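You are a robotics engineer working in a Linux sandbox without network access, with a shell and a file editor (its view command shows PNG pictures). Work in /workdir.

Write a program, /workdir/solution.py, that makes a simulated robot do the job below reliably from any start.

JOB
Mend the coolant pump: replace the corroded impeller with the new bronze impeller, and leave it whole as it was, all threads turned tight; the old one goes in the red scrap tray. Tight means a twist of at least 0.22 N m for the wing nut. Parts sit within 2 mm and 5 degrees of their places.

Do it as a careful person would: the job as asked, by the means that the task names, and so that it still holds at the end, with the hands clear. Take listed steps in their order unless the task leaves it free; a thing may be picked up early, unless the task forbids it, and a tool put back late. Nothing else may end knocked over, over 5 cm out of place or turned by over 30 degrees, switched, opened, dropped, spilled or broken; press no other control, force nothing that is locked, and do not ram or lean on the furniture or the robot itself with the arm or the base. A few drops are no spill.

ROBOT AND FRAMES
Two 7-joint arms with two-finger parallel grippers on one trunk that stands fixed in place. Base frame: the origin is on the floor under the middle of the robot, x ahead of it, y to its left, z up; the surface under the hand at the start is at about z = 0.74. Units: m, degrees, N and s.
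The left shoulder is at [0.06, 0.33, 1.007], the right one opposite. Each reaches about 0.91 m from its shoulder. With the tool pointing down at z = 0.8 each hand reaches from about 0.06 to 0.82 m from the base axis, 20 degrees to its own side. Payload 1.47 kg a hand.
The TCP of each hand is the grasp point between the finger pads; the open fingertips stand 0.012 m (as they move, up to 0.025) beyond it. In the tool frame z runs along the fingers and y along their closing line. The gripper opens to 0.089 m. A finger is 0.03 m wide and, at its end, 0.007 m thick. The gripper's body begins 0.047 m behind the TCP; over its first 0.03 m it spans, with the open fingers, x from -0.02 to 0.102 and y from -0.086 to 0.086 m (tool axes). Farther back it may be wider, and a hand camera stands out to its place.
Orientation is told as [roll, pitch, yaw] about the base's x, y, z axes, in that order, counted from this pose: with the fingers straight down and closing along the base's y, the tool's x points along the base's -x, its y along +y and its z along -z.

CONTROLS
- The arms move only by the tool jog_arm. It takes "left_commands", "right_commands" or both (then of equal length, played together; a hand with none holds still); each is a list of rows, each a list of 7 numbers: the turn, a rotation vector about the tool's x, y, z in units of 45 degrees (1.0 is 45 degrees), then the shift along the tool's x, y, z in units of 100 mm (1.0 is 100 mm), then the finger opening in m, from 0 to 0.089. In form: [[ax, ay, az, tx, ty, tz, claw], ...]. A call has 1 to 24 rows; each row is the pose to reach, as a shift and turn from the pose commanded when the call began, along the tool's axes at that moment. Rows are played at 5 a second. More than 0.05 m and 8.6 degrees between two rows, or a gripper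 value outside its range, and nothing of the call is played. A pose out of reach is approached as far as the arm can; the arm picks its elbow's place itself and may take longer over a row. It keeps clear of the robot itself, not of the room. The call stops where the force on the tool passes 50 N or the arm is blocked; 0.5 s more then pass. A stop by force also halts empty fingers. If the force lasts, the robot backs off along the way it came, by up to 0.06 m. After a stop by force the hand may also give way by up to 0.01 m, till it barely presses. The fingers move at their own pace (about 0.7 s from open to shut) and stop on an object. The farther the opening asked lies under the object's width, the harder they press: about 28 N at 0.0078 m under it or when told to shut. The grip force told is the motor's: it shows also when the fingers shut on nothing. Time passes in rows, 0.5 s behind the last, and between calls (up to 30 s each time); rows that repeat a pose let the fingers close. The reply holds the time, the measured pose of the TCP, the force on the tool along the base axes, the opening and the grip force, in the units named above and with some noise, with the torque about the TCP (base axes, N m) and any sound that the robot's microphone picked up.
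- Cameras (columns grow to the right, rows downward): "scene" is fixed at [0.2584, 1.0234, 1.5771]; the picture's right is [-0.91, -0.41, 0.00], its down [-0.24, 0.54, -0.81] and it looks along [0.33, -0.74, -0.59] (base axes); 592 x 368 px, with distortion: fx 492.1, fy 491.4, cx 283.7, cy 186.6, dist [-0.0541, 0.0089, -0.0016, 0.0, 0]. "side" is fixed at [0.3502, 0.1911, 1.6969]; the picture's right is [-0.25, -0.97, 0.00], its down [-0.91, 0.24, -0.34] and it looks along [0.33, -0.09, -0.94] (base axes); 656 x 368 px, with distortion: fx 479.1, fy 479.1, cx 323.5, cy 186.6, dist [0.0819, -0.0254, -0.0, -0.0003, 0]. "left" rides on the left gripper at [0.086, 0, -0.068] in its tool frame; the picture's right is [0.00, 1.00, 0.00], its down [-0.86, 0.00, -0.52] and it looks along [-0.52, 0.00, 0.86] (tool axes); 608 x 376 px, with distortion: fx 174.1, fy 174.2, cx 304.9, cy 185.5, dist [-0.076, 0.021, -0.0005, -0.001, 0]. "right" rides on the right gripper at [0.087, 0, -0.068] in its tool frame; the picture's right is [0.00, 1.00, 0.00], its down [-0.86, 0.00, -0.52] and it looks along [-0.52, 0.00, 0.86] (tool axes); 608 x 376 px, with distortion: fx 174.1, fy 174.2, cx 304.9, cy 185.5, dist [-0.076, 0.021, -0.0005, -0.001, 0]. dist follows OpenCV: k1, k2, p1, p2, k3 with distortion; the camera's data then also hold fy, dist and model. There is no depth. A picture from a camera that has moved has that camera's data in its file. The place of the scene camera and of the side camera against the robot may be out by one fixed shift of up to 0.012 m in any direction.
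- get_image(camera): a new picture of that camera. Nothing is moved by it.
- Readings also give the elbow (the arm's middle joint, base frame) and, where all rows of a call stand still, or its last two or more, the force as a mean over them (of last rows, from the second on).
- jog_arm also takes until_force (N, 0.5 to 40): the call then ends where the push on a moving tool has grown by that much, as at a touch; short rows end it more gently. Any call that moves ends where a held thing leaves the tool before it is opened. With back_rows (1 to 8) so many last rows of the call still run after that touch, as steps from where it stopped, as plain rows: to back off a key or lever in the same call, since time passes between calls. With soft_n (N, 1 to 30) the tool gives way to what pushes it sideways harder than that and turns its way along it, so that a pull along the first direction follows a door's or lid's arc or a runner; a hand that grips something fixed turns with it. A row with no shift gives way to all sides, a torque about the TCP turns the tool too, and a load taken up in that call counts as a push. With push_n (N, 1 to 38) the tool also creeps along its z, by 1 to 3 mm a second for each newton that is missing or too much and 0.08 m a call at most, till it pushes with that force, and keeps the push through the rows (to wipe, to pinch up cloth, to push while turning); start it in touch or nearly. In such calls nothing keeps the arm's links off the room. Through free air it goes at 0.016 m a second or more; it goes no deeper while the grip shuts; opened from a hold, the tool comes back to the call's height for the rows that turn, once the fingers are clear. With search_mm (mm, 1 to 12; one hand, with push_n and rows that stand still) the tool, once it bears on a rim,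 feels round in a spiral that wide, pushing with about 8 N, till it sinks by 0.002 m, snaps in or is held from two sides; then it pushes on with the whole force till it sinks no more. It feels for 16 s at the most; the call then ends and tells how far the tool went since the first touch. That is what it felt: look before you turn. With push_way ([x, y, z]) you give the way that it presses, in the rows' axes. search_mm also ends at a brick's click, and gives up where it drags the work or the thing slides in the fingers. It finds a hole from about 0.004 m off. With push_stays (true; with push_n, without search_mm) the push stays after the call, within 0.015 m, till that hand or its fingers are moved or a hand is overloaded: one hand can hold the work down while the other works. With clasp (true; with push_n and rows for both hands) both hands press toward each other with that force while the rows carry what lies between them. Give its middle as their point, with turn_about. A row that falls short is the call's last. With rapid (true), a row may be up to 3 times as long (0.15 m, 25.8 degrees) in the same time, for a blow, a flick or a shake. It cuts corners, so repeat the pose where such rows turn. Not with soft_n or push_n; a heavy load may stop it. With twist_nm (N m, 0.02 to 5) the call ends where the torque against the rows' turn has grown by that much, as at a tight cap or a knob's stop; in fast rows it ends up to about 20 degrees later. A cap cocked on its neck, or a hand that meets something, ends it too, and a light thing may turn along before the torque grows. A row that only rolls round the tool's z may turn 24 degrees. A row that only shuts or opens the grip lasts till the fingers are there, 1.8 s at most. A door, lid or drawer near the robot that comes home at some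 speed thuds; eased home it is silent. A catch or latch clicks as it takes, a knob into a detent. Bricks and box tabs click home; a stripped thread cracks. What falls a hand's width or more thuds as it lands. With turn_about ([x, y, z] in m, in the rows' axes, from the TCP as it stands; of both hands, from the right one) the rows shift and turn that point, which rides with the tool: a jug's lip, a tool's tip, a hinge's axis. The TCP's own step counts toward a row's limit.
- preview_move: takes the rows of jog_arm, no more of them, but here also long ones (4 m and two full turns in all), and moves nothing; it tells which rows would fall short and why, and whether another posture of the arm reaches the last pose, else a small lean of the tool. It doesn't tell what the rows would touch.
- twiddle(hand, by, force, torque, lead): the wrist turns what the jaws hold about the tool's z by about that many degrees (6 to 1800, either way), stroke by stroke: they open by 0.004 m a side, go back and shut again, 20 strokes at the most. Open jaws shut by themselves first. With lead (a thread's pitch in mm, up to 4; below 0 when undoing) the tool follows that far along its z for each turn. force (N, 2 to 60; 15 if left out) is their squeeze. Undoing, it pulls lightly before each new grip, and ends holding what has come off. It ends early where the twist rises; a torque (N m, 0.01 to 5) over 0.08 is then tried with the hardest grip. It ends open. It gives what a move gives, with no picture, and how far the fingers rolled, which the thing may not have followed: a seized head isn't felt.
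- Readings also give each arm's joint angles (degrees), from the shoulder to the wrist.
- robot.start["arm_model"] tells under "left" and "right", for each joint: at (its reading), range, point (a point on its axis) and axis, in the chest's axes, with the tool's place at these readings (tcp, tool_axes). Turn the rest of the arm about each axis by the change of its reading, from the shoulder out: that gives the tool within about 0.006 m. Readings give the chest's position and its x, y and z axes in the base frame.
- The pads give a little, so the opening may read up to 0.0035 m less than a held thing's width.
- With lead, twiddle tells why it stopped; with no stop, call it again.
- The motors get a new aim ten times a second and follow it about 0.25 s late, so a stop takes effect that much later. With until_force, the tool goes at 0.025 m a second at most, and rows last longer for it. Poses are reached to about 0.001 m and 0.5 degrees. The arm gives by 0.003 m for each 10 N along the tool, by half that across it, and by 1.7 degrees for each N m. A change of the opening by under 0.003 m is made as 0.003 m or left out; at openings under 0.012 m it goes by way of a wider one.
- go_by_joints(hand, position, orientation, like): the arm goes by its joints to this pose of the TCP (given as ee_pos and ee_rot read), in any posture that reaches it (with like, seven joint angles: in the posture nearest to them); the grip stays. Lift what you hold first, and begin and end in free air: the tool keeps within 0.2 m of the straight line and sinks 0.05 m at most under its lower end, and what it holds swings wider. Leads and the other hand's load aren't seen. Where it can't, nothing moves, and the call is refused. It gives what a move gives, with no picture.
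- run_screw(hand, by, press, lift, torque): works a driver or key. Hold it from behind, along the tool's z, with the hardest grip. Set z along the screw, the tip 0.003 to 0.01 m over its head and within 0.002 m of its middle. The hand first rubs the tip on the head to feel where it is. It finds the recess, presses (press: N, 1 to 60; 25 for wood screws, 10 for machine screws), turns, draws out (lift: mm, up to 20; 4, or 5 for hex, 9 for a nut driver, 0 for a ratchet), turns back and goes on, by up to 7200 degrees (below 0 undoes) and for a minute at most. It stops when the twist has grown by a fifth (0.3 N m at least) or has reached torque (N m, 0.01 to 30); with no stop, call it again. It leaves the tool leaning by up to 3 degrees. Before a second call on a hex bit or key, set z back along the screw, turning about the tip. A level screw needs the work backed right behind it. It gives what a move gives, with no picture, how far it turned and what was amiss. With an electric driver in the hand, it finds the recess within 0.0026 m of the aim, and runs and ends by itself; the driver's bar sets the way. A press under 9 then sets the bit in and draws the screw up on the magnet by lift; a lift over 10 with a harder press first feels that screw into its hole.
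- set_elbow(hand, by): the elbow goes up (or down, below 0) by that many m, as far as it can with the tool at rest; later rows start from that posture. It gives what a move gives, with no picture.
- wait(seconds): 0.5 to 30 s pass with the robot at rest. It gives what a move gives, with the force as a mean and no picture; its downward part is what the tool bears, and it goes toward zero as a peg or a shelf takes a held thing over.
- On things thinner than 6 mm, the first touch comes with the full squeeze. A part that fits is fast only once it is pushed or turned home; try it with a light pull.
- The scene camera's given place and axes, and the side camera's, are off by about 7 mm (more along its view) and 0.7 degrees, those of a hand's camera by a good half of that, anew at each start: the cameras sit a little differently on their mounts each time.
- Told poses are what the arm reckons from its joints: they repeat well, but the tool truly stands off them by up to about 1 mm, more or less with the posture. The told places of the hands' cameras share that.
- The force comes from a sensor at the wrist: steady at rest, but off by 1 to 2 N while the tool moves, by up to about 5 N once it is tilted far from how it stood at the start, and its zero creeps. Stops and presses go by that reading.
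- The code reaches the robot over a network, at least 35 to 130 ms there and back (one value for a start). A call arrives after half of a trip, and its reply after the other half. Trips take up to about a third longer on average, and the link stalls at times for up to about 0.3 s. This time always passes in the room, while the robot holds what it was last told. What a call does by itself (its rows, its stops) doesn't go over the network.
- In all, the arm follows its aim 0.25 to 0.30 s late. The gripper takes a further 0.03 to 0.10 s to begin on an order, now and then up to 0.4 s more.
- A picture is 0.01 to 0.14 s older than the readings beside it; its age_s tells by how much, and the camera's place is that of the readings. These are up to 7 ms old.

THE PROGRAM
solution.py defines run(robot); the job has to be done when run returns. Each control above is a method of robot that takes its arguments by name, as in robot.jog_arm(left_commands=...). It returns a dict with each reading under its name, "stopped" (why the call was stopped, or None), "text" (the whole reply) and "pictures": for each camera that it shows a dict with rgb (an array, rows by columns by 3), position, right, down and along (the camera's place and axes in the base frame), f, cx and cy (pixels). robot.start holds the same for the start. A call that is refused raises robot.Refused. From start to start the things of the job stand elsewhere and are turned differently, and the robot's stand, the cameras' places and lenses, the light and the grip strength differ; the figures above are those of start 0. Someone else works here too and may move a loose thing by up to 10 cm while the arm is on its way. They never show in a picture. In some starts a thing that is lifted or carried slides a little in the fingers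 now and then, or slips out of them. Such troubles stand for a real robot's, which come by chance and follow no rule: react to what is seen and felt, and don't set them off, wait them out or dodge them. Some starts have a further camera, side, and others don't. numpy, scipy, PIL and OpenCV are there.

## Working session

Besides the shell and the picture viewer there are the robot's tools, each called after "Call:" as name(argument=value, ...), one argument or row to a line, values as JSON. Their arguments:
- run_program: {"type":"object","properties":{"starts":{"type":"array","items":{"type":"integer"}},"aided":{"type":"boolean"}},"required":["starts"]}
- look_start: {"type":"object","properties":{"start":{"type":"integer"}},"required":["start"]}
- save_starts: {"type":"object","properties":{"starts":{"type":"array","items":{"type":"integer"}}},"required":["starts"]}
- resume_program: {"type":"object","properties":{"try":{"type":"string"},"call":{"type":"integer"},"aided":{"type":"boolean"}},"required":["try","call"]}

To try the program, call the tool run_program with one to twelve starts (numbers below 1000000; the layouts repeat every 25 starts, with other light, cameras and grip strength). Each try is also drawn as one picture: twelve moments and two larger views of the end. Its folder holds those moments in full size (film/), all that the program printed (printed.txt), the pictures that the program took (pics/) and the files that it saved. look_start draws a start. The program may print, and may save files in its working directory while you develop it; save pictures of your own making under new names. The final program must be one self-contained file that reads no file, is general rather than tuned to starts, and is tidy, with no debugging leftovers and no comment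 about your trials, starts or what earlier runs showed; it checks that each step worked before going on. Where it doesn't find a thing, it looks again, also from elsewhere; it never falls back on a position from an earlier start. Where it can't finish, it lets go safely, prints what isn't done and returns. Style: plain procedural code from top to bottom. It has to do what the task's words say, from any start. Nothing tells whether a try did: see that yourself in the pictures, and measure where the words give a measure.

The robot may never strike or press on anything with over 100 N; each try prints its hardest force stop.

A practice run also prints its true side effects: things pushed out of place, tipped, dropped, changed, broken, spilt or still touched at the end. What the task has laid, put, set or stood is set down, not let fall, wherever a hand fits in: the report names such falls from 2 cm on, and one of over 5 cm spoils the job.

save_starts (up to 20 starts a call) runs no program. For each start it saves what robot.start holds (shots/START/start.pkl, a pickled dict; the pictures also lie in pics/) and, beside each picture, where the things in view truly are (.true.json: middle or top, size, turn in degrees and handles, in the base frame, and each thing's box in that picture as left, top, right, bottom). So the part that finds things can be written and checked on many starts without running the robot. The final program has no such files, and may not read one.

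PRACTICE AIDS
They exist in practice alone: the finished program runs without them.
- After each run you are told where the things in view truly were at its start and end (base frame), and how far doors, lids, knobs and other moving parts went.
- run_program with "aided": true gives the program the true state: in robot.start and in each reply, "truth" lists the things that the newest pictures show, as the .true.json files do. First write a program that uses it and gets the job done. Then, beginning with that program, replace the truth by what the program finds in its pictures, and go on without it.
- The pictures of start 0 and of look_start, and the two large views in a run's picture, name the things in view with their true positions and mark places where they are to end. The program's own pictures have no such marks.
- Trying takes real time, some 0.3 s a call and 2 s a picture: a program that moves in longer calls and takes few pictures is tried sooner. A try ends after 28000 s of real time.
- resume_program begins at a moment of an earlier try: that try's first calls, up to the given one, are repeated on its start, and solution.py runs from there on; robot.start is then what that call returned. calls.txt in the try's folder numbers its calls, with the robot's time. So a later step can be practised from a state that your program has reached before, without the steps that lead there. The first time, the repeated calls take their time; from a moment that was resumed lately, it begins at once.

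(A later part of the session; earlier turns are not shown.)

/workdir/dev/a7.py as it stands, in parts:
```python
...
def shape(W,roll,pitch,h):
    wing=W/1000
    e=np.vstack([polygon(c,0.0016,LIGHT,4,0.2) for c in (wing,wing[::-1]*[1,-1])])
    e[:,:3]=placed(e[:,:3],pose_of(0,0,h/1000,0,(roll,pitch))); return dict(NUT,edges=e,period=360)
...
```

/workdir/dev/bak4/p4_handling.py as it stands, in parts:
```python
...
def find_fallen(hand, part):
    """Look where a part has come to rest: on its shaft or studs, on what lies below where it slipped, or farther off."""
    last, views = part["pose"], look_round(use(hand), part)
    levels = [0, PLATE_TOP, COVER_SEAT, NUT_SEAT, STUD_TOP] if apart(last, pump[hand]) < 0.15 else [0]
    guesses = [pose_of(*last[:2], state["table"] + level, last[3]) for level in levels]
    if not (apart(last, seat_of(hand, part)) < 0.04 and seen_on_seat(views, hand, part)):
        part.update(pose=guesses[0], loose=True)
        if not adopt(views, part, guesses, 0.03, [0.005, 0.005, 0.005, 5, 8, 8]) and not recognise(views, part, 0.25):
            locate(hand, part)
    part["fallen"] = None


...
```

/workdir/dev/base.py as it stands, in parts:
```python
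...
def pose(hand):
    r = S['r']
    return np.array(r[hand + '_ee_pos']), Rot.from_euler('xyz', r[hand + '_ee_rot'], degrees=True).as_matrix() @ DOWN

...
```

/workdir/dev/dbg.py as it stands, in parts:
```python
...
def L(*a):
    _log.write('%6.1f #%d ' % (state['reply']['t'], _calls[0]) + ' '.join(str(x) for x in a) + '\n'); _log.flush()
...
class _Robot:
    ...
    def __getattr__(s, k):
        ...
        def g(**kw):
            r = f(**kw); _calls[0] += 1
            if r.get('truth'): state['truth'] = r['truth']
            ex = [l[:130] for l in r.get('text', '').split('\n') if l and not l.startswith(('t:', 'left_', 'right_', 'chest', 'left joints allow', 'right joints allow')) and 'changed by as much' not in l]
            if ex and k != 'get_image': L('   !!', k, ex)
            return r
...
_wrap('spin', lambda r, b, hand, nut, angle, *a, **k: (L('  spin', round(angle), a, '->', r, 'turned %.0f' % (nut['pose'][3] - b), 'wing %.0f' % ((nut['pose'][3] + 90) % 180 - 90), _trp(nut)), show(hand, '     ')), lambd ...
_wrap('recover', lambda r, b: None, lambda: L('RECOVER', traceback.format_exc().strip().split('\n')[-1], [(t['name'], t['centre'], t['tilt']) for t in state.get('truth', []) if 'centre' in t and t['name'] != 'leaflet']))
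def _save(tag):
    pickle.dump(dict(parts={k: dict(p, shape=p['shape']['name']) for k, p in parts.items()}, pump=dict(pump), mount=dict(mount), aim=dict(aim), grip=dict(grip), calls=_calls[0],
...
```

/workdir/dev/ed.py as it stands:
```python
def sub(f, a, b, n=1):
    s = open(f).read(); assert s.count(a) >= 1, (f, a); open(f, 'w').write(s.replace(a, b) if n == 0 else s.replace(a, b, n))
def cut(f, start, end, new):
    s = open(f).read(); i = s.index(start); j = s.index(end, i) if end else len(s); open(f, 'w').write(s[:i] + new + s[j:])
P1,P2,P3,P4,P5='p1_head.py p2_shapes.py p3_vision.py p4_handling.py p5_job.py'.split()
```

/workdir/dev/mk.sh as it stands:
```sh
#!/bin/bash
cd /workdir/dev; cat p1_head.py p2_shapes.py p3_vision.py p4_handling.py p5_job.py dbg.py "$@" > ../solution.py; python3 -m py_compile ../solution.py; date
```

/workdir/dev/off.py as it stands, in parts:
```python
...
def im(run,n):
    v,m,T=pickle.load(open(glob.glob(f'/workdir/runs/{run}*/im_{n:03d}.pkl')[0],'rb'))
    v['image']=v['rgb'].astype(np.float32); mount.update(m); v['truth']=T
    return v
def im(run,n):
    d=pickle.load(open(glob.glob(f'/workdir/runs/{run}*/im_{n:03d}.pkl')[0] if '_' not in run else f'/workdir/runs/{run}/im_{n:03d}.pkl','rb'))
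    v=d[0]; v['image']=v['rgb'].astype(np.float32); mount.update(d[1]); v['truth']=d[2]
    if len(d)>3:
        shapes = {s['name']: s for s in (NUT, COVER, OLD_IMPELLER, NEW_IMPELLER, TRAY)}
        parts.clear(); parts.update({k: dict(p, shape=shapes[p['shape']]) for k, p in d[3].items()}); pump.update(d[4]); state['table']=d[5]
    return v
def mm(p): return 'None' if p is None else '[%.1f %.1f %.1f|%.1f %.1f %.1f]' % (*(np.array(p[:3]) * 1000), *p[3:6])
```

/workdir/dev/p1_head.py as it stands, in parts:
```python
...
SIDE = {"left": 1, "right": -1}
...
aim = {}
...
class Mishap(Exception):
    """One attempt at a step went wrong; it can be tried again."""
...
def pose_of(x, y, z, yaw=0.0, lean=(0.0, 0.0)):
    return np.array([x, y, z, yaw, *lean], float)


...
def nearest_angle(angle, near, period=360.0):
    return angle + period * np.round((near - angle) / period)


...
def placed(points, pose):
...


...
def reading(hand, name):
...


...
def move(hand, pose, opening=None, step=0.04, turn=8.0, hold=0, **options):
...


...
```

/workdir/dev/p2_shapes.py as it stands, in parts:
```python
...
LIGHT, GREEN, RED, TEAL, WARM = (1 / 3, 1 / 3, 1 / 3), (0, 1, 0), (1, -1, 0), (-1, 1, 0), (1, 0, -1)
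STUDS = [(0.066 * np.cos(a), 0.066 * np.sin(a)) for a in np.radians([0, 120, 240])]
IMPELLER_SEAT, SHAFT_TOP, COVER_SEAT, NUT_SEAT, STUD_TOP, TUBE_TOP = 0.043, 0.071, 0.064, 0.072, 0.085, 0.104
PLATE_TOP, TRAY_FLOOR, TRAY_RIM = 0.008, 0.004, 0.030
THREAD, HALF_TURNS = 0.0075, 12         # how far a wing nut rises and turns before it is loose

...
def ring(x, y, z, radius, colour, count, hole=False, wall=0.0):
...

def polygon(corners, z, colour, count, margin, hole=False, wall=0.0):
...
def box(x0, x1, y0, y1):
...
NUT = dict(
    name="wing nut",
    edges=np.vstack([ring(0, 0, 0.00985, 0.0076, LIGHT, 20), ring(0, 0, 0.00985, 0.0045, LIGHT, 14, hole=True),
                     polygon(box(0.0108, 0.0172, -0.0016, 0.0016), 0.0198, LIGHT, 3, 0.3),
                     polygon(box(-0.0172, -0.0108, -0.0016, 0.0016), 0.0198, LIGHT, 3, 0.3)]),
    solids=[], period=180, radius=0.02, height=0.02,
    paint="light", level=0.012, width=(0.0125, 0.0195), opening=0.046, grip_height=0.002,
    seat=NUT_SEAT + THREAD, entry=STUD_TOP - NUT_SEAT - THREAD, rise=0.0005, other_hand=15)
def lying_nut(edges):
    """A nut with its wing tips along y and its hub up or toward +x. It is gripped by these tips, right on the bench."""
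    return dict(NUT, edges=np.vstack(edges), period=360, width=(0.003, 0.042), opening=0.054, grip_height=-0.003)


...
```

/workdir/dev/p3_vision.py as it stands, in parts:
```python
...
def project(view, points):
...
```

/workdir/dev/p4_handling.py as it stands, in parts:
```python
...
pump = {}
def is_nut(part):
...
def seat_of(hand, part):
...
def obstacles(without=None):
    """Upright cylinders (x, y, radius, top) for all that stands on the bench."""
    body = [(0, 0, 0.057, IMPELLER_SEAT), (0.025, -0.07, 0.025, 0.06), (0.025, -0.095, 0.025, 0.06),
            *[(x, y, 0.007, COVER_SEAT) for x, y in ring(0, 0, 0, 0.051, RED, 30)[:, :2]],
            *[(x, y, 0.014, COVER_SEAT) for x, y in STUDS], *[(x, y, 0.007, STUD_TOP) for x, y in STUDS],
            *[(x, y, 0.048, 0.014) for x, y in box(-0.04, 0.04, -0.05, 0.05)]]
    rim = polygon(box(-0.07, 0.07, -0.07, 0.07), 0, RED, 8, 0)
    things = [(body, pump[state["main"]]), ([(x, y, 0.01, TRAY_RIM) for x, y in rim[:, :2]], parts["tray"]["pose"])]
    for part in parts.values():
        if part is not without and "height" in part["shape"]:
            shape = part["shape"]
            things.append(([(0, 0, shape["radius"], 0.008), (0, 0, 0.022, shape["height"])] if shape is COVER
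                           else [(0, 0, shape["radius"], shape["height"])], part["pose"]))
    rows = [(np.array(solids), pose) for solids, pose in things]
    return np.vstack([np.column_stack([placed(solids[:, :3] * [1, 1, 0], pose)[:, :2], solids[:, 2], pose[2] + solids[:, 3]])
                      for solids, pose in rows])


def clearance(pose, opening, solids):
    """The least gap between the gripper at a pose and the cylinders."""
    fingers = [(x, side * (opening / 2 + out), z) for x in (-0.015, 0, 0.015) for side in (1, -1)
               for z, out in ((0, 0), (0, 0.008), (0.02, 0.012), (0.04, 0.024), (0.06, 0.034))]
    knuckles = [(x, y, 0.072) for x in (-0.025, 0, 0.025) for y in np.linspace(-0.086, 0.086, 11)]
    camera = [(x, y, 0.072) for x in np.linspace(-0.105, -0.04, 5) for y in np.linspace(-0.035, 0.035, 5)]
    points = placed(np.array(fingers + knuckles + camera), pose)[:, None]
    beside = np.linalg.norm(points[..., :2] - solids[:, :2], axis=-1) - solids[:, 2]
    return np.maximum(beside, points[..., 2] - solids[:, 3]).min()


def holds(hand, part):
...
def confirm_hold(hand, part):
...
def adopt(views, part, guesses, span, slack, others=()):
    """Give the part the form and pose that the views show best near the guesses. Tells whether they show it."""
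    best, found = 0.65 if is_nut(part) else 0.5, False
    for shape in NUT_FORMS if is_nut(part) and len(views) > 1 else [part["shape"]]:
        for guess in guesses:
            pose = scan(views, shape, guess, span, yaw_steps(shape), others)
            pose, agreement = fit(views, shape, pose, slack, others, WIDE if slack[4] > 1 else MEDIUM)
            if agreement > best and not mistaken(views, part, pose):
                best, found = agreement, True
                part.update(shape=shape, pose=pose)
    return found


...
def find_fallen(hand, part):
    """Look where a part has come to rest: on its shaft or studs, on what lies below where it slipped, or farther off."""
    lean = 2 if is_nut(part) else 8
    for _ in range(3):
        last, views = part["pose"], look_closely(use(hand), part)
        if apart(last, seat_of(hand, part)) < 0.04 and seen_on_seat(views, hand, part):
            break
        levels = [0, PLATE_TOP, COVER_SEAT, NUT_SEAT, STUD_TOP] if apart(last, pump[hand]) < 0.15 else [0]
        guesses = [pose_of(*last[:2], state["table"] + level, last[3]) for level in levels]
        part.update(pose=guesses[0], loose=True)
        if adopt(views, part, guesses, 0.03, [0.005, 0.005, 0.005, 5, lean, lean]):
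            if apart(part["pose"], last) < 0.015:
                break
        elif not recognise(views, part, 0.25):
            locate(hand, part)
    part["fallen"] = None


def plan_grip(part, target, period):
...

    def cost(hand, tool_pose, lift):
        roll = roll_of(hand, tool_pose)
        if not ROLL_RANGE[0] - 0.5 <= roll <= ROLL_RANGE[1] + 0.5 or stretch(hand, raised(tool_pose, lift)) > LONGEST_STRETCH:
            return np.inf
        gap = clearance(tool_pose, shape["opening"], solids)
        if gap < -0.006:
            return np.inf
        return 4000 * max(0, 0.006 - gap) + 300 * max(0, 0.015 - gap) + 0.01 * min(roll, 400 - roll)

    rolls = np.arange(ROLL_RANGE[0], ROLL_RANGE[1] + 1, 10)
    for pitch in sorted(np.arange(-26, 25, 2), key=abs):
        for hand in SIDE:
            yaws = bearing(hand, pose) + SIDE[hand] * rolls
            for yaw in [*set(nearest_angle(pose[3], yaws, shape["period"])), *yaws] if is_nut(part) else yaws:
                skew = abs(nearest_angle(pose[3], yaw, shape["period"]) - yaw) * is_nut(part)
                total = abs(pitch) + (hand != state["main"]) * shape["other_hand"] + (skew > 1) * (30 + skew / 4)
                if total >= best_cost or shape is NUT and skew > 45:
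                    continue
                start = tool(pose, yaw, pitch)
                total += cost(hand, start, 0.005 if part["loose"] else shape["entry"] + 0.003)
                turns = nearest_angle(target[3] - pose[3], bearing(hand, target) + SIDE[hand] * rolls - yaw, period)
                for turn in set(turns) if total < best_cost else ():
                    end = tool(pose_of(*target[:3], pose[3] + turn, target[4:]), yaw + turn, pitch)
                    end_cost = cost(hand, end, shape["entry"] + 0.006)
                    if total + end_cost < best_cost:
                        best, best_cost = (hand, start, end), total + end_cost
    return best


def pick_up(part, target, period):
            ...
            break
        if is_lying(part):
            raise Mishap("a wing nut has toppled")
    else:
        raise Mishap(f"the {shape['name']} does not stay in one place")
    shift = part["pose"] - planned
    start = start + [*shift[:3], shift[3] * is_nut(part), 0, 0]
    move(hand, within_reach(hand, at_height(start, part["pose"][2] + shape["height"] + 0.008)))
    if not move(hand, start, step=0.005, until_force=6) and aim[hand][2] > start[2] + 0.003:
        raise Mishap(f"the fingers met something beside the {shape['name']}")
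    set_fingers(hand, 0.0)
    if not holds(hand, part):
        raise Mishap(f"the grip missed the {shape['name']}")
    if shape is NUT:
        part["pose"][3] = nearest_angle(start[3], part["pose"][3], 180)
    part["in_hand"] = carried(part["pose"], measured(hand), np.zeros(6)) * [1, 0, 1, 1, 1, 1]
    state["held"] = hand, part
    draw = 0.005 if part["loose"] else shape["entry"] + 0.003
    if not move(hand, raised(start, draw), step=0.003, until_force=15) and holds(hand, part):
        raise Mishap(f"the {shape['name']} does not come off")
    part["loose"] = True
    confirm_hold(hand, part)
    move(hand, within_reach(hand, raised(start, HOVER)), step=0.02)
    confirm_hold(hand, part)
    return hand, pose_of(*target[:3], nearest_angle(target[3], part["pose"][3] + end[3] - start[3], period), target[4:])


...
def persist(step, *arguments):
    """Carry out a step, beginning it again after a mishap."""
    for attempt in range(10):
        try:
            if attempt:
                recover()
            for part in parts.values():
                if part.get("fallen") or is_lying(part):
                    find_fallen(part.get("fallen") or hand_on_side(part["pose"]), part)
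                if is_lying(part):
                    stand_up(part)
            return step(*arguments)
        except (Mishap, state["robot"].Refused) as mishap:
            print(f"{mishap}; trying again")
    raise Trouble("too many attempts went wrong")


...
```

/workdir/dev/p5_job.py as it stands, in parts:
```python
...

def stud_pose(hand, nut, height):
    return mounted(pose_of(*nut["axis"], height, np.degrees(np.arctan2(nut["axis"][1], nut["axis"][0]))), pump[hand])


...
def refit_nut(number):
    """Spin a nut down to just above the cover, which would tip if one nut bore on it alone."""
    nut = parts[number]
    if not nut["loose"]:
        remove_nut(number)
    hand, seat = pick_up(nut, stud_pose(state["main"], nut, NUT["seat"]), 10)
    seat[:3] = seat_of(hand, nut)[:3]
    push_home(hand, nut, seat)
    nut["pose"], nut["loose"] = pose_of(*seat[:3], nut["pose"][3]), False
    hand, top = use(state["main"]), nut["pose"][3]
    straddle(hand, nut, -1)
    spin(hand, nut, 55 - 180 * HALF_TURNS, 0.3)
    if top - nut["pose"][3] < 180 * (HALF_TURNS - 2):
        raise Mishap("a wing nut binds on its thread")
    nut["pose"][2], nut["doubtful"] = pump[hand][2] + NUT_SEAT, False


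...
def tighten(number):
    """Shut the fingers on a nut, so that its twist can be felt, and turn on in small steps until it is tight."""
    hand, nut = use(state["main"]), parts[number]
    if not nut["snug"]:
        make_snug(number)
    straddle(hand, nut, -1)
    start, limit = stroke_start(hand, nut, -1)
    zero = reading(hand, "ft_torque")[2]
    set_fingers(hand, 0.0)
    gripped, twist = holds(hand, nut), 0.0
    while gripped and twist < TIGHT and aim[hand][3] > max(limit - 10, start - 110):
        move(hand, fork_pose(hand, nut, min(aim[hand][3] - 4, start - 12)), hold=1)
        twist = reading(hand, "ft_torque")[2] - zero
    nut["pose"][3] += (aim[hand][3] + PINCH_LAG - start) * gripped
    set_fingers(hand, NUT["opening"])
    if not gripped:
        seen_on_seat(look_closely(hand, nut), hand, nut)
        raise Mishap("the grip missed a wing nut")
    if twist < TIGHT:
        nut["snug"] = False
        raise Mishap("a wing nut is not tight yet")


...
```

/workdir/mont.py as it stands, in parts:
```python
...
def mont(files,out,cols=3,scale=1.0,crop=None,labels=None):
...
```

```bash
cd /workdir/runs; for s in 4 5; do echo == $s; grep -E "TOPPLED|STANDING|STOOD|TROUBLE|fingers 0.000|TRUE|plan" 026_start$s/log.txt | awk '/STANDING/{p=1} /STOOD/{print; p=0} p' | grep -v "TRUE \[\]" | cut -c1-150 | sed 's/np.float64//g; s/wing nut//; s/ T \[[^]]*\]//' | head -42; done; grep -n -B6 -A3 "50 N\|force" 026_start1/log.txt | grep -v "fit " | cut -c1-200 | tail -32
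```

```text
== 4
 221.1 #104 STANDING [535.1 31.1 739.2|2308.0 0.5 0.0] [2] [([0.532, 0.034, 0.748], -122.0, 90)]
 221.1 #104   plan  [535.1 31.1 739.2|2308.0 0.5 0.0] ('right', '[535.1 31.1 736.7|-212.8 -0.6 -1.7]', '[468.0 20.0 737.0|7.2 -0.3 2.0]') cpu 
 253.6 #110   fingers 0.000 r [532.6 29.2 739.2|-213.2 -0.9 -1.0] F [-8.6, -4.8, 7.0] o 0.0381 27.7
 253.6 #110    TRUE [([0.529, 0.033, 0.748], -129.0, 95)]
 260.1 #115    TRUE travel [([0.437, 0.043, 0.785], -33.0, 34)]
 268.4 #117    TRUE [([0.438, 0.044, 0.752], -33.0, 34)]
 269.3 #118    TRUE [([0.432, 0.04, 0.75], -32.0, 0)]
 295.5 #139 STOOD [([0.432, 0.04, 0.75], -32.0, 0)]
 349.7 #173 STANDING [523.1 33.5 739.3|2298.3 -0.9 0.5] [1] [([0.521, 0.037, 0.748], 48.0, 90)]
 349.7 #173   plan  [523.1 33.5 739.3|2298.3 -0.9 0.5] ('right', '[523.1 33.5 739.9|-221.8 -10.2 -9.9]', '[468.0 20.0 740.1|-1.9 0.5 14.0]') c
 386.2 #179   fingers 0.000 r [526.5 37.5 749.9|-221.8 -9.4 -10.8] F [0.9, 2.9, 13.4] o 0.0176 28.4
 386.2 #179    TRUE [([0.526, 0.041, 0.757], 69.0, 89)]
 392.9 #184    TRUE travel [([0.439, 0.046, 0.789], 89.0, 46)]
 401.1 #186    TRUE [([0.439, 0.046, 0.756], 89.0, 46)]
 402.2 #187    TRUE [([0.437, 0.036, 0.75], 82.0, 0)]
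 428.0 #208 STOOD [([0.437, 0.036, 0.75], 82.0, 0)]
 476.4 #241 STANDING [494.8 90.2 739.4|2482.2 -1.2 -0.5] [2] [([0.499, 0.088, 0.748], 52.0, 90)]
 476.4 #241   plan  [494.8 90.2 739.4|2482.2 -1.2 -0.5] ('right', '[494.8 90.1 736.4|-37.8 -1.2 -0.5]', '[468.0 20.0 736.5|2.2 0.0 0.0]') cpu 
 491.4 #247   fingers 0.000 r [495.9 91.1 739.1|-37.8 -0.6 -0.6] F [-1.0, 0.4, 4.7] o 0.0384 28.0
 491.4 #247    TRUE [([0.5, 0.088, 0.748], 50.0, 89)]
 497.5 #252    TRUE travel [([0.438, 0.042, 0.785], -33.0, 26)]
 506.1 #254    TRUE [([0.438, 0.042, 0.752], -33.0, 26)]
 507.1 #255    TRUE [([0.433, 0.039, 0.75], -31.0, 0)]
 532.7 #276 STOOD [([0.433, 0.039, 0.75], -31.0, 0)]
 586.4 #310 STANDING [468.6 40.5 739.7|2377.7 0.9 -0.4] [2] [([0.466, 0.038, 0.748], 128.0, 90)]
 586.4 #310   plan  [468.6 40.5 739.7|2377.7 0.9 -0.4] ('right', '[468.6 40.6 736.7|-142.3 0.9 -0.4]', '[468.0 20.0 736.5|7.7 0.0 0.0]') cpu 0
 600.3 #316   fingers 0.000 r [469.9 39.7 739.3|-142.1 0.8 -0.7] F [0.5, -1.4, 4.1] o 0.0381 27.6
 600.3 #316    TRUE [([0.465, 0.038, 0.748], 126.0, 89)]
 608.7 #321    TRUE travel [([0.438, 0.04, 0.783], 149.0, 29)]
 616.6 #323    TRUE [([0.439, 0.041, 0.752], 149.0, 29)]
 617.5 #324    TRUE [([0.434, 0.036, 0.75], 151.0, 0)]
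 642.5 #345 STOOD [([0.434, 0.036, 0.75], 151.0, 0)]
 713.6 #378 STANDING [488.1 11.9 739.8|2512.9 0.8 -0.9] [1] [([0.493, 0.01, 0.748], 83.0, 90)]
 713.6 #378   plan  [488.1 11.9 739.8|2512.9 0.8 -0.9] ('right', '[488.2 11.9 736.8|-7.1 0.8 -0.9]', '[468.0 20.0 736.5|2.9 0.0 0.0]') cpu 0.1
 752.6 #384   fingers 0.000 r [488.9 11.5 739.9|-7.0 0.5 -0.8] F [-1.1, -3.2, 6.6] o 0.0384 27.9
 752.6 #384    TRUE [([0.494, 0.01, 0.748], 86.0, 90)]
 759.7 #389    TRUE travel [([0.439, 0.04, 0.783], -57.0, 28)]
 767.7 #391    TRUE [([0.44, 0.04, 0.753], -57.0, 28)]
 768.6 #392    TRUE [([0.436, 0.036, 0.75], -58.0, 0)]
 795.0 #413 STOOD [([0.436, 0.036, 0.75], -58.0, 0)]
 866.5 #447 STANDING [545.1 0.9 747.2|2406.7 -1.6 -4.1] [1] [([0.543, -0.004, 0.755], 157.0, 90)]
 866.5 #447   plan  [545.1 0.9 747.2|2406.7 -1.6 -4.1] ('right', '[544.9 1.0 749.3|-66.2 -19.9 -12.2]', '[468.0 20.0 741.6|4.3 1.5 -19.9]') cp
== 5
 230.1 #104 STANDING [624.6 97.1 738.5|2321.4 -0.6 0.1] [1] [([0.622, 0.099, 0.748], -109.0, 90)]
 230.1 #104   plan  [624.6 97.1 738.5|2321.4 -0.6 0.1] ('right', '[624.6 97.1 735.5|-92.9 -0.6 0.1]', '[496.0 20.0 736.0|7.1 0.0 0.0]') cpu 0.
 269.3 #110   fingers 0.000 r [623.5 99.2 739.3|-92.7 -0.1 0.1] F [-2.1, 0.1, 8.2] o 0.0195 27.5
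 269.3 #110    TRUE [([0.624, 0.1, 0.748], -92.0, 90)]
 277.7 #115    TRUE travel [([0.46, 0.032, 0.788], -138.0, 90)]
 285.8 #117    TRUE [([0.46, 0.032, 0.757], -138.0, 90)]
 287.0 #118    TRUE [([0.468, 0.035, 0.748], -135.0, 90)]
 305.8 #131    TRUE [([0.468, 0.035, 0.748], -135.0, 90)]
 325.1 #145 STANDING [471.2 32.6 739.2|2295.4 -0.2 -0.8] [2] [([0.468, 0.035, 0.748], -135.0, 90)]
 325.1 #145   plan  [471.2 32.6 739.2|2295.4 -0.2 -0.8] ('right', '[471.2 32.6 736.2|-224.6 -0.2 -0.8]', '[496.0 20.0 736.0|5.4 0.0 0.0]') cpu
 347.8 #153   fingers 0.000 r [471.3 32.6 739.2|-224.6 -0.3 -0.7] F [-0.6, -1.5, 6.1] o 0.038 27.9
 347.8 #153    TRUE [([0.469, 0.036, 0.748], -135.0, 90)]
 354.1 #158    TRUE travel [([0.458, 0.031, 0.785], -32.0, 29)]
 362.2 #160    TRUE [([0.458, 0.031, 0.754], -32.0, 29)]
 363.2 #161    TRUE [([0.455, 0.029, 0.75], -31.0, 0)]
 374.6 #173 STOOD [([0.455, 0.029, 0.75], -31.0, 0)]
 592.0 #286 STANDING [546.1 76.4 738.8|2796.3 -0.6 -0.9] [1] [([0.547, 0.073, 0.748], -173.0, 90)]
 592.0 #286   plan  [546.1 76.4 738.8|2796.3 -0.6 -0.9] ('right', '[546.2 76.4 735.8|-83.7 -0.6 -0.9]', '[496.0 20.0 736.0|6.3 0.0 0.0]') cpu 
 631.0 #292   fingers 0.000 r [546.1 78.0 738.9|-83.5 -0.2 -0.9] F [-0.7, -0.8, 5.6] o 0.0385 27.9
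 631.0 #292    TRUE [([0.547, 0.073, 0.748], -172.0, 90)]
 637.1 #297    TRUE travel [([0.457, 0.03, 0.783], 119.0, 27)]
 645.0 #299    TRUE [([0.457, 0.031, 0.752], 118.0, 27)]
 646.0 #300    TRUE [([0.453, 0.026, 0.75], 117.0, 0)]
 672.8 #321 STOOD [([0.453, 0.026, 0.75], 117.0, 0)]
 730.5 #354 STANDING [578.0 31.3 742.4|2833.6 3.3 -2.2] [4] [([0.58, 0.032, 0.754], -138.0, 165)]
 730.5 #354   plan  [578.0 31.3 742.4|2833.6 3.3 -2.2] ('right', '[577.9 31.1 745.5|-47.2 -14.3 -18.6]', '[496.0 20.0 742.1|3.6 1.5 -24.0]') c
 769.0 #360    TRUE [([0.58, 0.032, 0.754], -138.0, 165)]
 788.5 #373 STANDING [579.1 31.1 742.6|2651.5 1.4 -3.5] [4] [([0.58, 0.032, 0.754], -138.0, 165)]
 788.5 #373   plan  [579.1 31.1 742.6|2651.5 1.4 -3.5] ('right', '[579.1 31.1 742.7|-195.4 -1.8 -15.1]', '[496.0 20.0 739.1|4.8 -1.0 12.0]') c
 835.0 #382   fingers 0.000 r [582.6 30.6 750.5|-195.6 -1.9 -15.7] F [0.2, -2.3, 10.7] o 0.0155 28.3
 835.0 #382    TRUE [([0.576, 0.032, 0.754], -173.0, 163)]
 842.6 #387    TRUE travel [([0.46, 0.031, 0.78], -101.0, 117)]
 848.0 #388    TRUE [([0.459, 0.031, 0.759], -101.0, 117)]
 849.2 #389    TRUE [([0.455, 0.044, 0.747], -75.0, 120)]
 867.6 #402    TRUE [([0.455, 0.044, 0.747], -75.0, 120)]
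 885.4 #415 STANDING [458.0 45.6 739.4|2715.0 0.2 -0.5] [3] [([0.455, 0.044, 0.747], -75.0, 120)]
 885.4 #415   plan  [458.0 45.6 739.4|2715.0 0.2 -0.5] ('right', '[458.0 45.6 736.4|-165.0 0.2 -0.5]', '[496.0 20.0 736.0|5.0 0.0 0.0]') cpu 0
 907.3 #423   fingers 0.000 r [458.9 45.7 739.8|-165.1 0.2 -0.4] F [-0.3, -0.3, 6.9] o 0.0387 27.7
 907.3 #423    TRUE [([0.455, 0.045, 0.747], -75.0, 118)]
 913.9 #428    TRUE travel [([0.458, 0.03, 0.784], -46.0, 57)]
 921.7 #430    TRUE [([0.458, 0.031, 0.753], -46.0, 57)]
 922.8 #431    TRUE [([0.465, 0.04, 0.748], -58.0, 90)]
209- 345.8 #145    TRUE [([0.543, 0.173, 0.748], -121.0, 91)]
210: 345.8 #146    !! jog_arm ['stops so far: 1, the hardest at 50 N']
211: 346.9 #147    !! jog_arm ['stops so far: 1, the hardest at 50 N']
212: 347.9 #148    !! jog_arm ['stops so far: 1, the hardest at 50 N', 'stopped in row 1 (right hand): the held thing left the tool; the commanded pose is now the measured one']
213- 348.6 #148 RECOVER NoneType: None [('bronze impeller', [0.637, 0.302, 0.754], 0), ('pump cover', [0.672, 0.13, 0.824], 0), ('wing nut', [0.726, 0.13, 0.822], 0), ('wing nut', [0.575, 0.169, 0.75]
214: 348.6 #149    !! jog_arm ['stops so far: 1, the hardest at 50 N']
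215: 349.6 #150    !! jog_arm ['stops so far: 1, the hardest at 50 N']
216- 350.8 #150   fingers 0.046 r [537.4 174.9 776.1|-28.9 -0.4 -0.6] F [-0.2, 0.5, -0.5] T [-0.06, -0.03, 0.0] o 0.046 0.1
217- 350.8 #150    TRUE [([0.575, 0.169, 0.75], -111.0, 0)]
218: 350.8 #151    !! jog_arm ['stops so far: 1, the hardest at 50 N']
219: 352.4 #152    !! jog_arm ['stops so far: 1, the hardest at 50 N']
220: 353.7 #153    !! jog_arm ['stops so far: 1, the hardest at 50 N']
221: 354.6 #154    !! go_by_joints ['stops so far: 1, the hardest at 50 N']
222: 355.4 #155    !! jog_arm ['stops so far: 1, the hardest at 50 N']
223- 356.2 #156    look 23 right
224: 356.2 #157    !! jog_arm ['stops so far: 1, the hardest at 50 N']
225: 358.1 #158    !! jog_arm ['stops so far: 1, the hardest at 50 N']
226- 358.9 #159    look 24 right
227: 358.9 #160    !! jog_arm ['stops so far: 1, the hardest at 50 N']
228: 360.8 #161    !! jog_arm ['stops so far: 1, the hardest at 50 N']
229- 361.6 #162    look 25 right
--
265: 361.6 #163    !! jog_arm ['stops so far: 1, the hardest at 50 N']
266: 392.4 #164    !! jog_arm ['stops so far: 1, the hardest at 50 N']
267: 395.2 #165    !! jog_arm ['stops so far: 1, the hardest at 50 N']
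268- 396.0 #166    look 26 right
269: 396.0 #167    !! jog_arm ['stops so far: 1, the hardest at 50 N']
270: 397.9 #168    !! jog_arm ['stops so far: 1, the hardest at 50 N']
271- 398.7 #169    look 27 right
272: 398.7 #170    !! jog_arm ['stops so far: 1, the hardest at 50 N']
273: 400.8 #171    !! jog_arm ['stops so far: 1, the hardest at 50 N']
274- 401.6 #172    look 28 right
```

```bash
cd /workdir/dev; cat > /tmp/v.py <<'E'
import sys; sys.path.insert(0,'/workdir/dev')
from off import *
ims=[]
def crop(v,p,r=36,s=5):
    u=project(v,np.array(p)).astype(int); x0,y0=max(u[0]-r,0),max(u[1]-r,0)
    return cv2.resize(v['rgb'][y0:y0+2*r,x0:x0+2*r],None,fx=s,fy=s,interpolation=cv2.INTER_CUBIC)
for n in (5,6,7,8): ims.append(crop(im('026_start4',n),[0.61,-0.07,0.77],110,3))
mont(ims,'/workdir/v/a.png',2)
E
python3 /tmp/v.py
```

```text
(no output)
```

View /workdir/v/a.png

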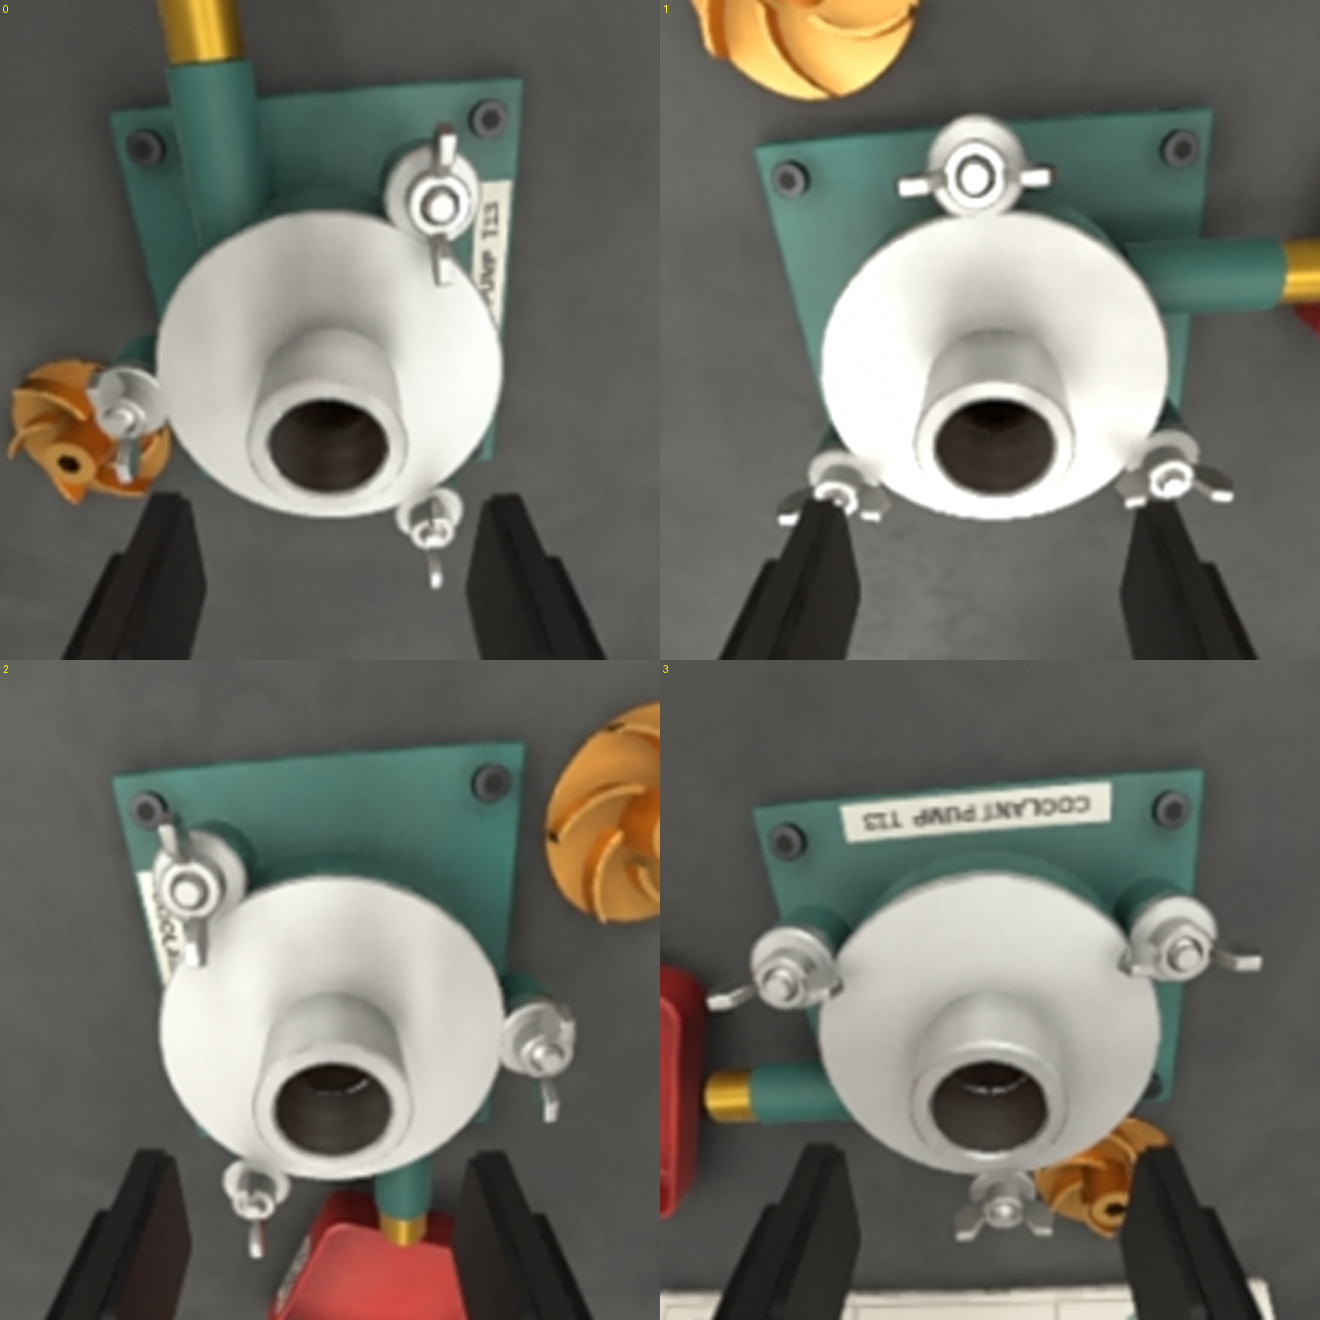

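```bash
cd /workdir/dev; cat > /tmp/v.py <<'E'
import sys; sys.path.insert(0,'/workdir/dev')
from off import *
from scipy.optimize import least_squares
V=[im('026_start4',n) for n in (5,6,7,8)]; im('026_start4',9); P=pump[V[0]['camera']]
def px(k,x,y):
    u=project(V[k],np.array([0.61,-0.07,0.77])).astype(int); x0,y0=max(u[0]-110,0),max(u[1]-110,0)
    return k,np.array([x0+(x%660+.5)/3-.5,y0+(y%660+.5)/3-.5])
def tri(*obs):
    r=least_squares(lambda p:np.concatenate([project(V[k],placed(p[None],P))[0]-u for k,u in obs]),[0,0,0.02]); print(np.round(r.x*1000,1),np.abs(r.fun).max().round(1))
print(mm(P))
tri(px(0,487,117),px(3,787,842)); tri(px(0,145,147),px(1,1181,148)); tri(px(1,790,179),px(2,491,782)); tri(px(2,147,808),px(3,1171,808))
tri(px(0,211,62),px(1,1285,270),px(2,401,1218),px(3,750,1096)); tri(px(2,403,1242),px(3,707,1097))
E
python3 /tmp/v.py
```

```text
[609.6 -70.6 739.5|-0.2 -0.0 -0.0]
[-59.9 -71.5  15.5] 0.5
[ 61.6 -70.9  18. ] 0.1
[61.1 70.4 16.2] 0.1
[-61.5  70.5  15.1] 0.2
[ 25.3 -94.   58.7] 2.9
[  24.6 -114.    57.4] 1.0
```

```bash
cd /workdir/dev; grep -h "fingers 0.000" ../runs/02[0-6]_*/log.txt | grep -o " o 0.00[0-9]*" | sort | uniq -c | head; cat > /tmp/e.py <<'E'
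exec(open('ed.py').read())
sub(P2, 'width=(0.0125, 0.0195), opening=0.046', 'width=(0.002, 0.042), opening=0.046')
sub(P2, 'period=360, width=(0.003, 0.042), opening=0.054', 'period=360, opening=0.054')
cut(P4, '    body = [(0, 0, 0.057', '    rim = ', '''    body = [(0, 0, 0.057, IMPELLER_SEAT), *[(0.025, y, 0.016, COVER_SEAT) for y in np.linspace(-0.105, -0.05, 6)],
            *[(x, y, 0.007, COVER_SEAT) for x, y in ring(0, 0, 0, 0.051, RED, 30)[:, :2]],
            *[(x, y, 0.014, COVER_SEAT) for x, y in STUDS], *[(x, y, 0.007, STUD_TOP) for x, y in STUDS],
            *[(x, y, 0.016, PLATE_TOP) for x, y in polygon(box(-0.06, 0.06, -0.07, 0.07), 0, RED, 9, 0)[:, :2]],
            *[(x, y, 0.009, 0.017) for x, y in box(-0.061, 0.061, -0.071, 0.071)]]
''')
sub(P4, '''    def cost(hand, tool_pose, lift):''', '''    def cost(hand, tool_pose, foot, lift):''')
sub(P4, 'gap = clearance(tool_pose, shape["opening"], solids)', 'gap = clearance(tool_pose, shape["opening"], solids[solids[:, 3] > foot + 0.003])')
sub(P4, 'total += cost(hand, start, 0.005', 'total += cost(hand, start, pose[2], 0.005')
sub(P4, 'end_cost = cost(hand, end, shape', 'end_cost = cost(hand, end, target[2], shape')
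sub(P4, '''                if total >= best_cost or shape is NUT and skew > 45:
''', '''                total += 25 * sum(abs(nearest_angle(blocked, yaw) - yaw) < 15 for blocked in part.get("blocked", ()))
                if total >= best_cost:
''')
sub(P4, '''    if not move(hand, start, step=0.005, until_force=6) and aim[hand][2] > start[2] + 0.003:
        raise''', '''    if not move(hand, start, step=0.005, until_force=6) and aim[hand][2] > start[2] + 0.003:
        part.setdefault("blocked", []).append(start[3])
        raise''')
sub(P4, '''    part["loose"] = True
    confirm_hold(hand, part)
''', '''    part.update(loose=True, blocked=[])
    confirm_hold(hand, part)
''')
sub(P4, '''                part.update(shape=shape, pose=pose)
''', '''                part.update(shape=shape, pose=pose_of(*pose[:4]) if is_nut(part) else pose)
''')
sub(P4, '''    lean = 2 if is_nut(part) else 8
''', '')
sub(P4, '[0.005, 0.005, 0.005, 5, lean, lean]', '[0.005, 0.005, 0.005, 5, 8, 8]')
sub(P4, 'for attempt in range(10):', 'for attempt in range(12):')
sub(P5, '''def stud_pose(''', '''def holds_hub(hand):
    return 0.0125 < reading(hand, "opening") < 0.0195


def stud_pose(''')
sub(P5, 'gripped, twist = holds(hand, nut), 0.0', 'gripped, twist = holds_hub(hand), 0.0')
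sub(P5, '''    seat[:3] = seat_of(hand, nut)[:3]
''', '''    if not holds_hub(hand):
        raise Mishap("a wing nut sits askew in the fingers")
    seat[:3] = seat_of(hand, nut)[:3]
''')
E
python3 /tmp/e.py; sed -n '/^def plan_grip/,/^def tool_for/p' p4_handling.py
```

```text
def plan_grip(part, target, period):
    """The hand, and its poses at the part and at the target, that lean least and keep clear of all else.

    The part may arrive turned by any multiple of period. The hand only leans about its closing line, so the
    part stays upright in it. A nut is taken askew only where there is no other way; it turns as the fingers shut.
    """
    shape, pose, solids = part["shape"], part["pose"], obstacles(part)
    best, best_cost = None, np.inf

    def tool(part_pose, yaw, pitch):
        relative = np.radians(yaw - part_pose[3])
        lean = pitch * np.sin(relative), -pitch * np.cos(relative)
        height = shape["grip_height"] + 0.015 * abs(np.sin(np.radians(pitch)))
        return mounted(pose_of(0, 0, height, yaw - part_pose[3], lean), part_pose)

    def cost(hand, tool_pose, foot, lift):
        roll = roll_of(hand, tool_pose)
        if not ROLL_RANGE[0] - 0.5 <= roll <= ROLL_RANGE[1] + 0.5 or stretch(hand, raised(tool_pose, lift)) > LONGEST_STRETCH:
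            return np.inf
        gap = clearance(tool_pose, shape["opening"], solids[solids[:, 3] > foot + 0.003])
        if gap < -0.006:
            return np.inf
        return 4000 * max(0, 0.006 - gap) + 300 * max(0, 0.015 - gap) + 0.01 * min(roll, 400 - roll)

    rolls = np.arange(ROLL_RANGE[0], ROLL_RANGE[1] + 1, 10)
    for pitch in sorted(np.arange(-26, 25, 2), key=abs):
        for hand in SIDE:
            yaws = bearing(hand, pose) + SIDE[hand] * rolls
            for yaw in [*set(nearest_angle(pose[3], yaws, shape["period"])), *yaws] if is_nut(part) else yaws:
                skew = abs(nearest_angle(pose[3], yaw, shape["period"]) - yaw) * is_nut(part)
                total = abs(pitch) + (hand != state["main"]) * shape["other_hand"] + (skew > 1) * (30 + skew / 4)
                total += 25 * sum(abs(nearest_angle(blocked, yaw) - yaw) < 15 for blocked in part.get("blocked", ()))
                if total >= best_cost:
                    continue
                start = tool(pose, yaw, pitch)
                total += cost(hand, start, pose[2], 0.005 if part["loose"] else shape["entry"] + 0.003)
                turns = nearest_angle(target[3] - pose[3], bearing(hand, target) + SIDE[hand] * rolls - yaw, period)
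                for turn in set(turns) if total < best_cost else ():
                    end = tool(pose_of(*target[:3], pose[3] + turn, target[4:]), yaw + turn, pitch)
                    end_cost = cost(hand, end, target[2], shape["entry"] + 0.006)
                    if total + end_cost < best_cost:
                        best, best_cost = (hand, start, end), total + end_cost
    return best


def pick_up(part, target, period):
    """Grip a part and lift it clear. Returns the hand and the target, turned as the plan has it."""
    shape = part["shape"]
    for _ in range(6):
        plan = plan_grip(part, target, period)
        if not plan:
            raise Trouble(f"the {shape['name']} cannot be gripped where it lies")
        hand, start, end = plan
        planned = part["pose"]
        travel(use(hand), within_reach(hand, at_height(start, planned[2] + shape["height"] + 0.02)), shape["opening"])
        if not part["loose"] or is_lying(part):
            settle(hand)
            break
        if locate(hand, part):
            break
        if is_lying(part):
            raise Mishap("a wing nut has toppled")
    else:
        raise Mishap(f"the {shape['name']} does not stay in one place")
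    shift = part["pose"] - planned
    start = start + [*shift[:3], shift[3] * is_nut(part), 0, 0]
    move(hand, within_reach(hand, at_height(start, part["pose"][2] + shape["height"] + 0.008)))
    if not move(hand, start, step=0.005, until_force=6) and aim[hand][2] > start[2] + 0.003:
        part.setdefault("blocked", []).append(start[3])
        raise Mishap(f"the fingers met something beside the {shape['name']}")
    set_fingers(hand, 0.0)
    if not holds(hand, part):
        raise Mishap(f"the grip missed the {shape['name']}")
    if shape is NUT:
        part["pose"][3] = nearest_angle(start[3], part["pose"][3], 180)
    part["in_hand"] = carried(part["pose"], measured(hand), np.zeros(6)) * [1, 0, 1, 1, 1, 1]
    state["held"] = hand, part
    draw = 0.005 if part["loose"] else shape["entry"] + 0.003
    if not move(hand, raised(start, draw), step=0.003, until_force=15) and holds(hand, part):
        raise Mishap(f"the {shape['name']} does not come off")
    part.update(loose=True, blocked=[])
    confirm_hold(hand, part)
    move(hand, within_reach(hand, raised(start, HOVER)), step=0.02)
    confirm_hold(hand, part)
    return hand, pose_of(*target[:3], nearest_angle(target[3], part["pose"][3] + end[3] - start[3], period), target[4:])


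def tool_for(part, target):
```

```bash
cd /workdir/dev; python3 - <<'E'
exec(open('ed.py').read())
sub(P4, 'points[..., 2] - solids[:, 3]).min()', 'points[..., 2] - solids[:, 3]).min(initial=1)')
s=open('dbg.py').read()
s=s.replace("""('t:', 'left_',""","""('t:', 'stops so far', 'left_',""")
s=s.replace("""lambda: L('RECOVER', traceback.format_exc().strip().split('\\n')[-1], """, """lambda: L('RECOVER', [reading(h, 'opening') for h in SIDE], """)
s+="""
_print = print
def print(*a): _print(*a); L('PRINT', *a)
"""
open('dbg.py','w').write(s)
E
./mk.sh e18.py
```

```text
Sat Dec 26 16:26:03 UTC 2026
```

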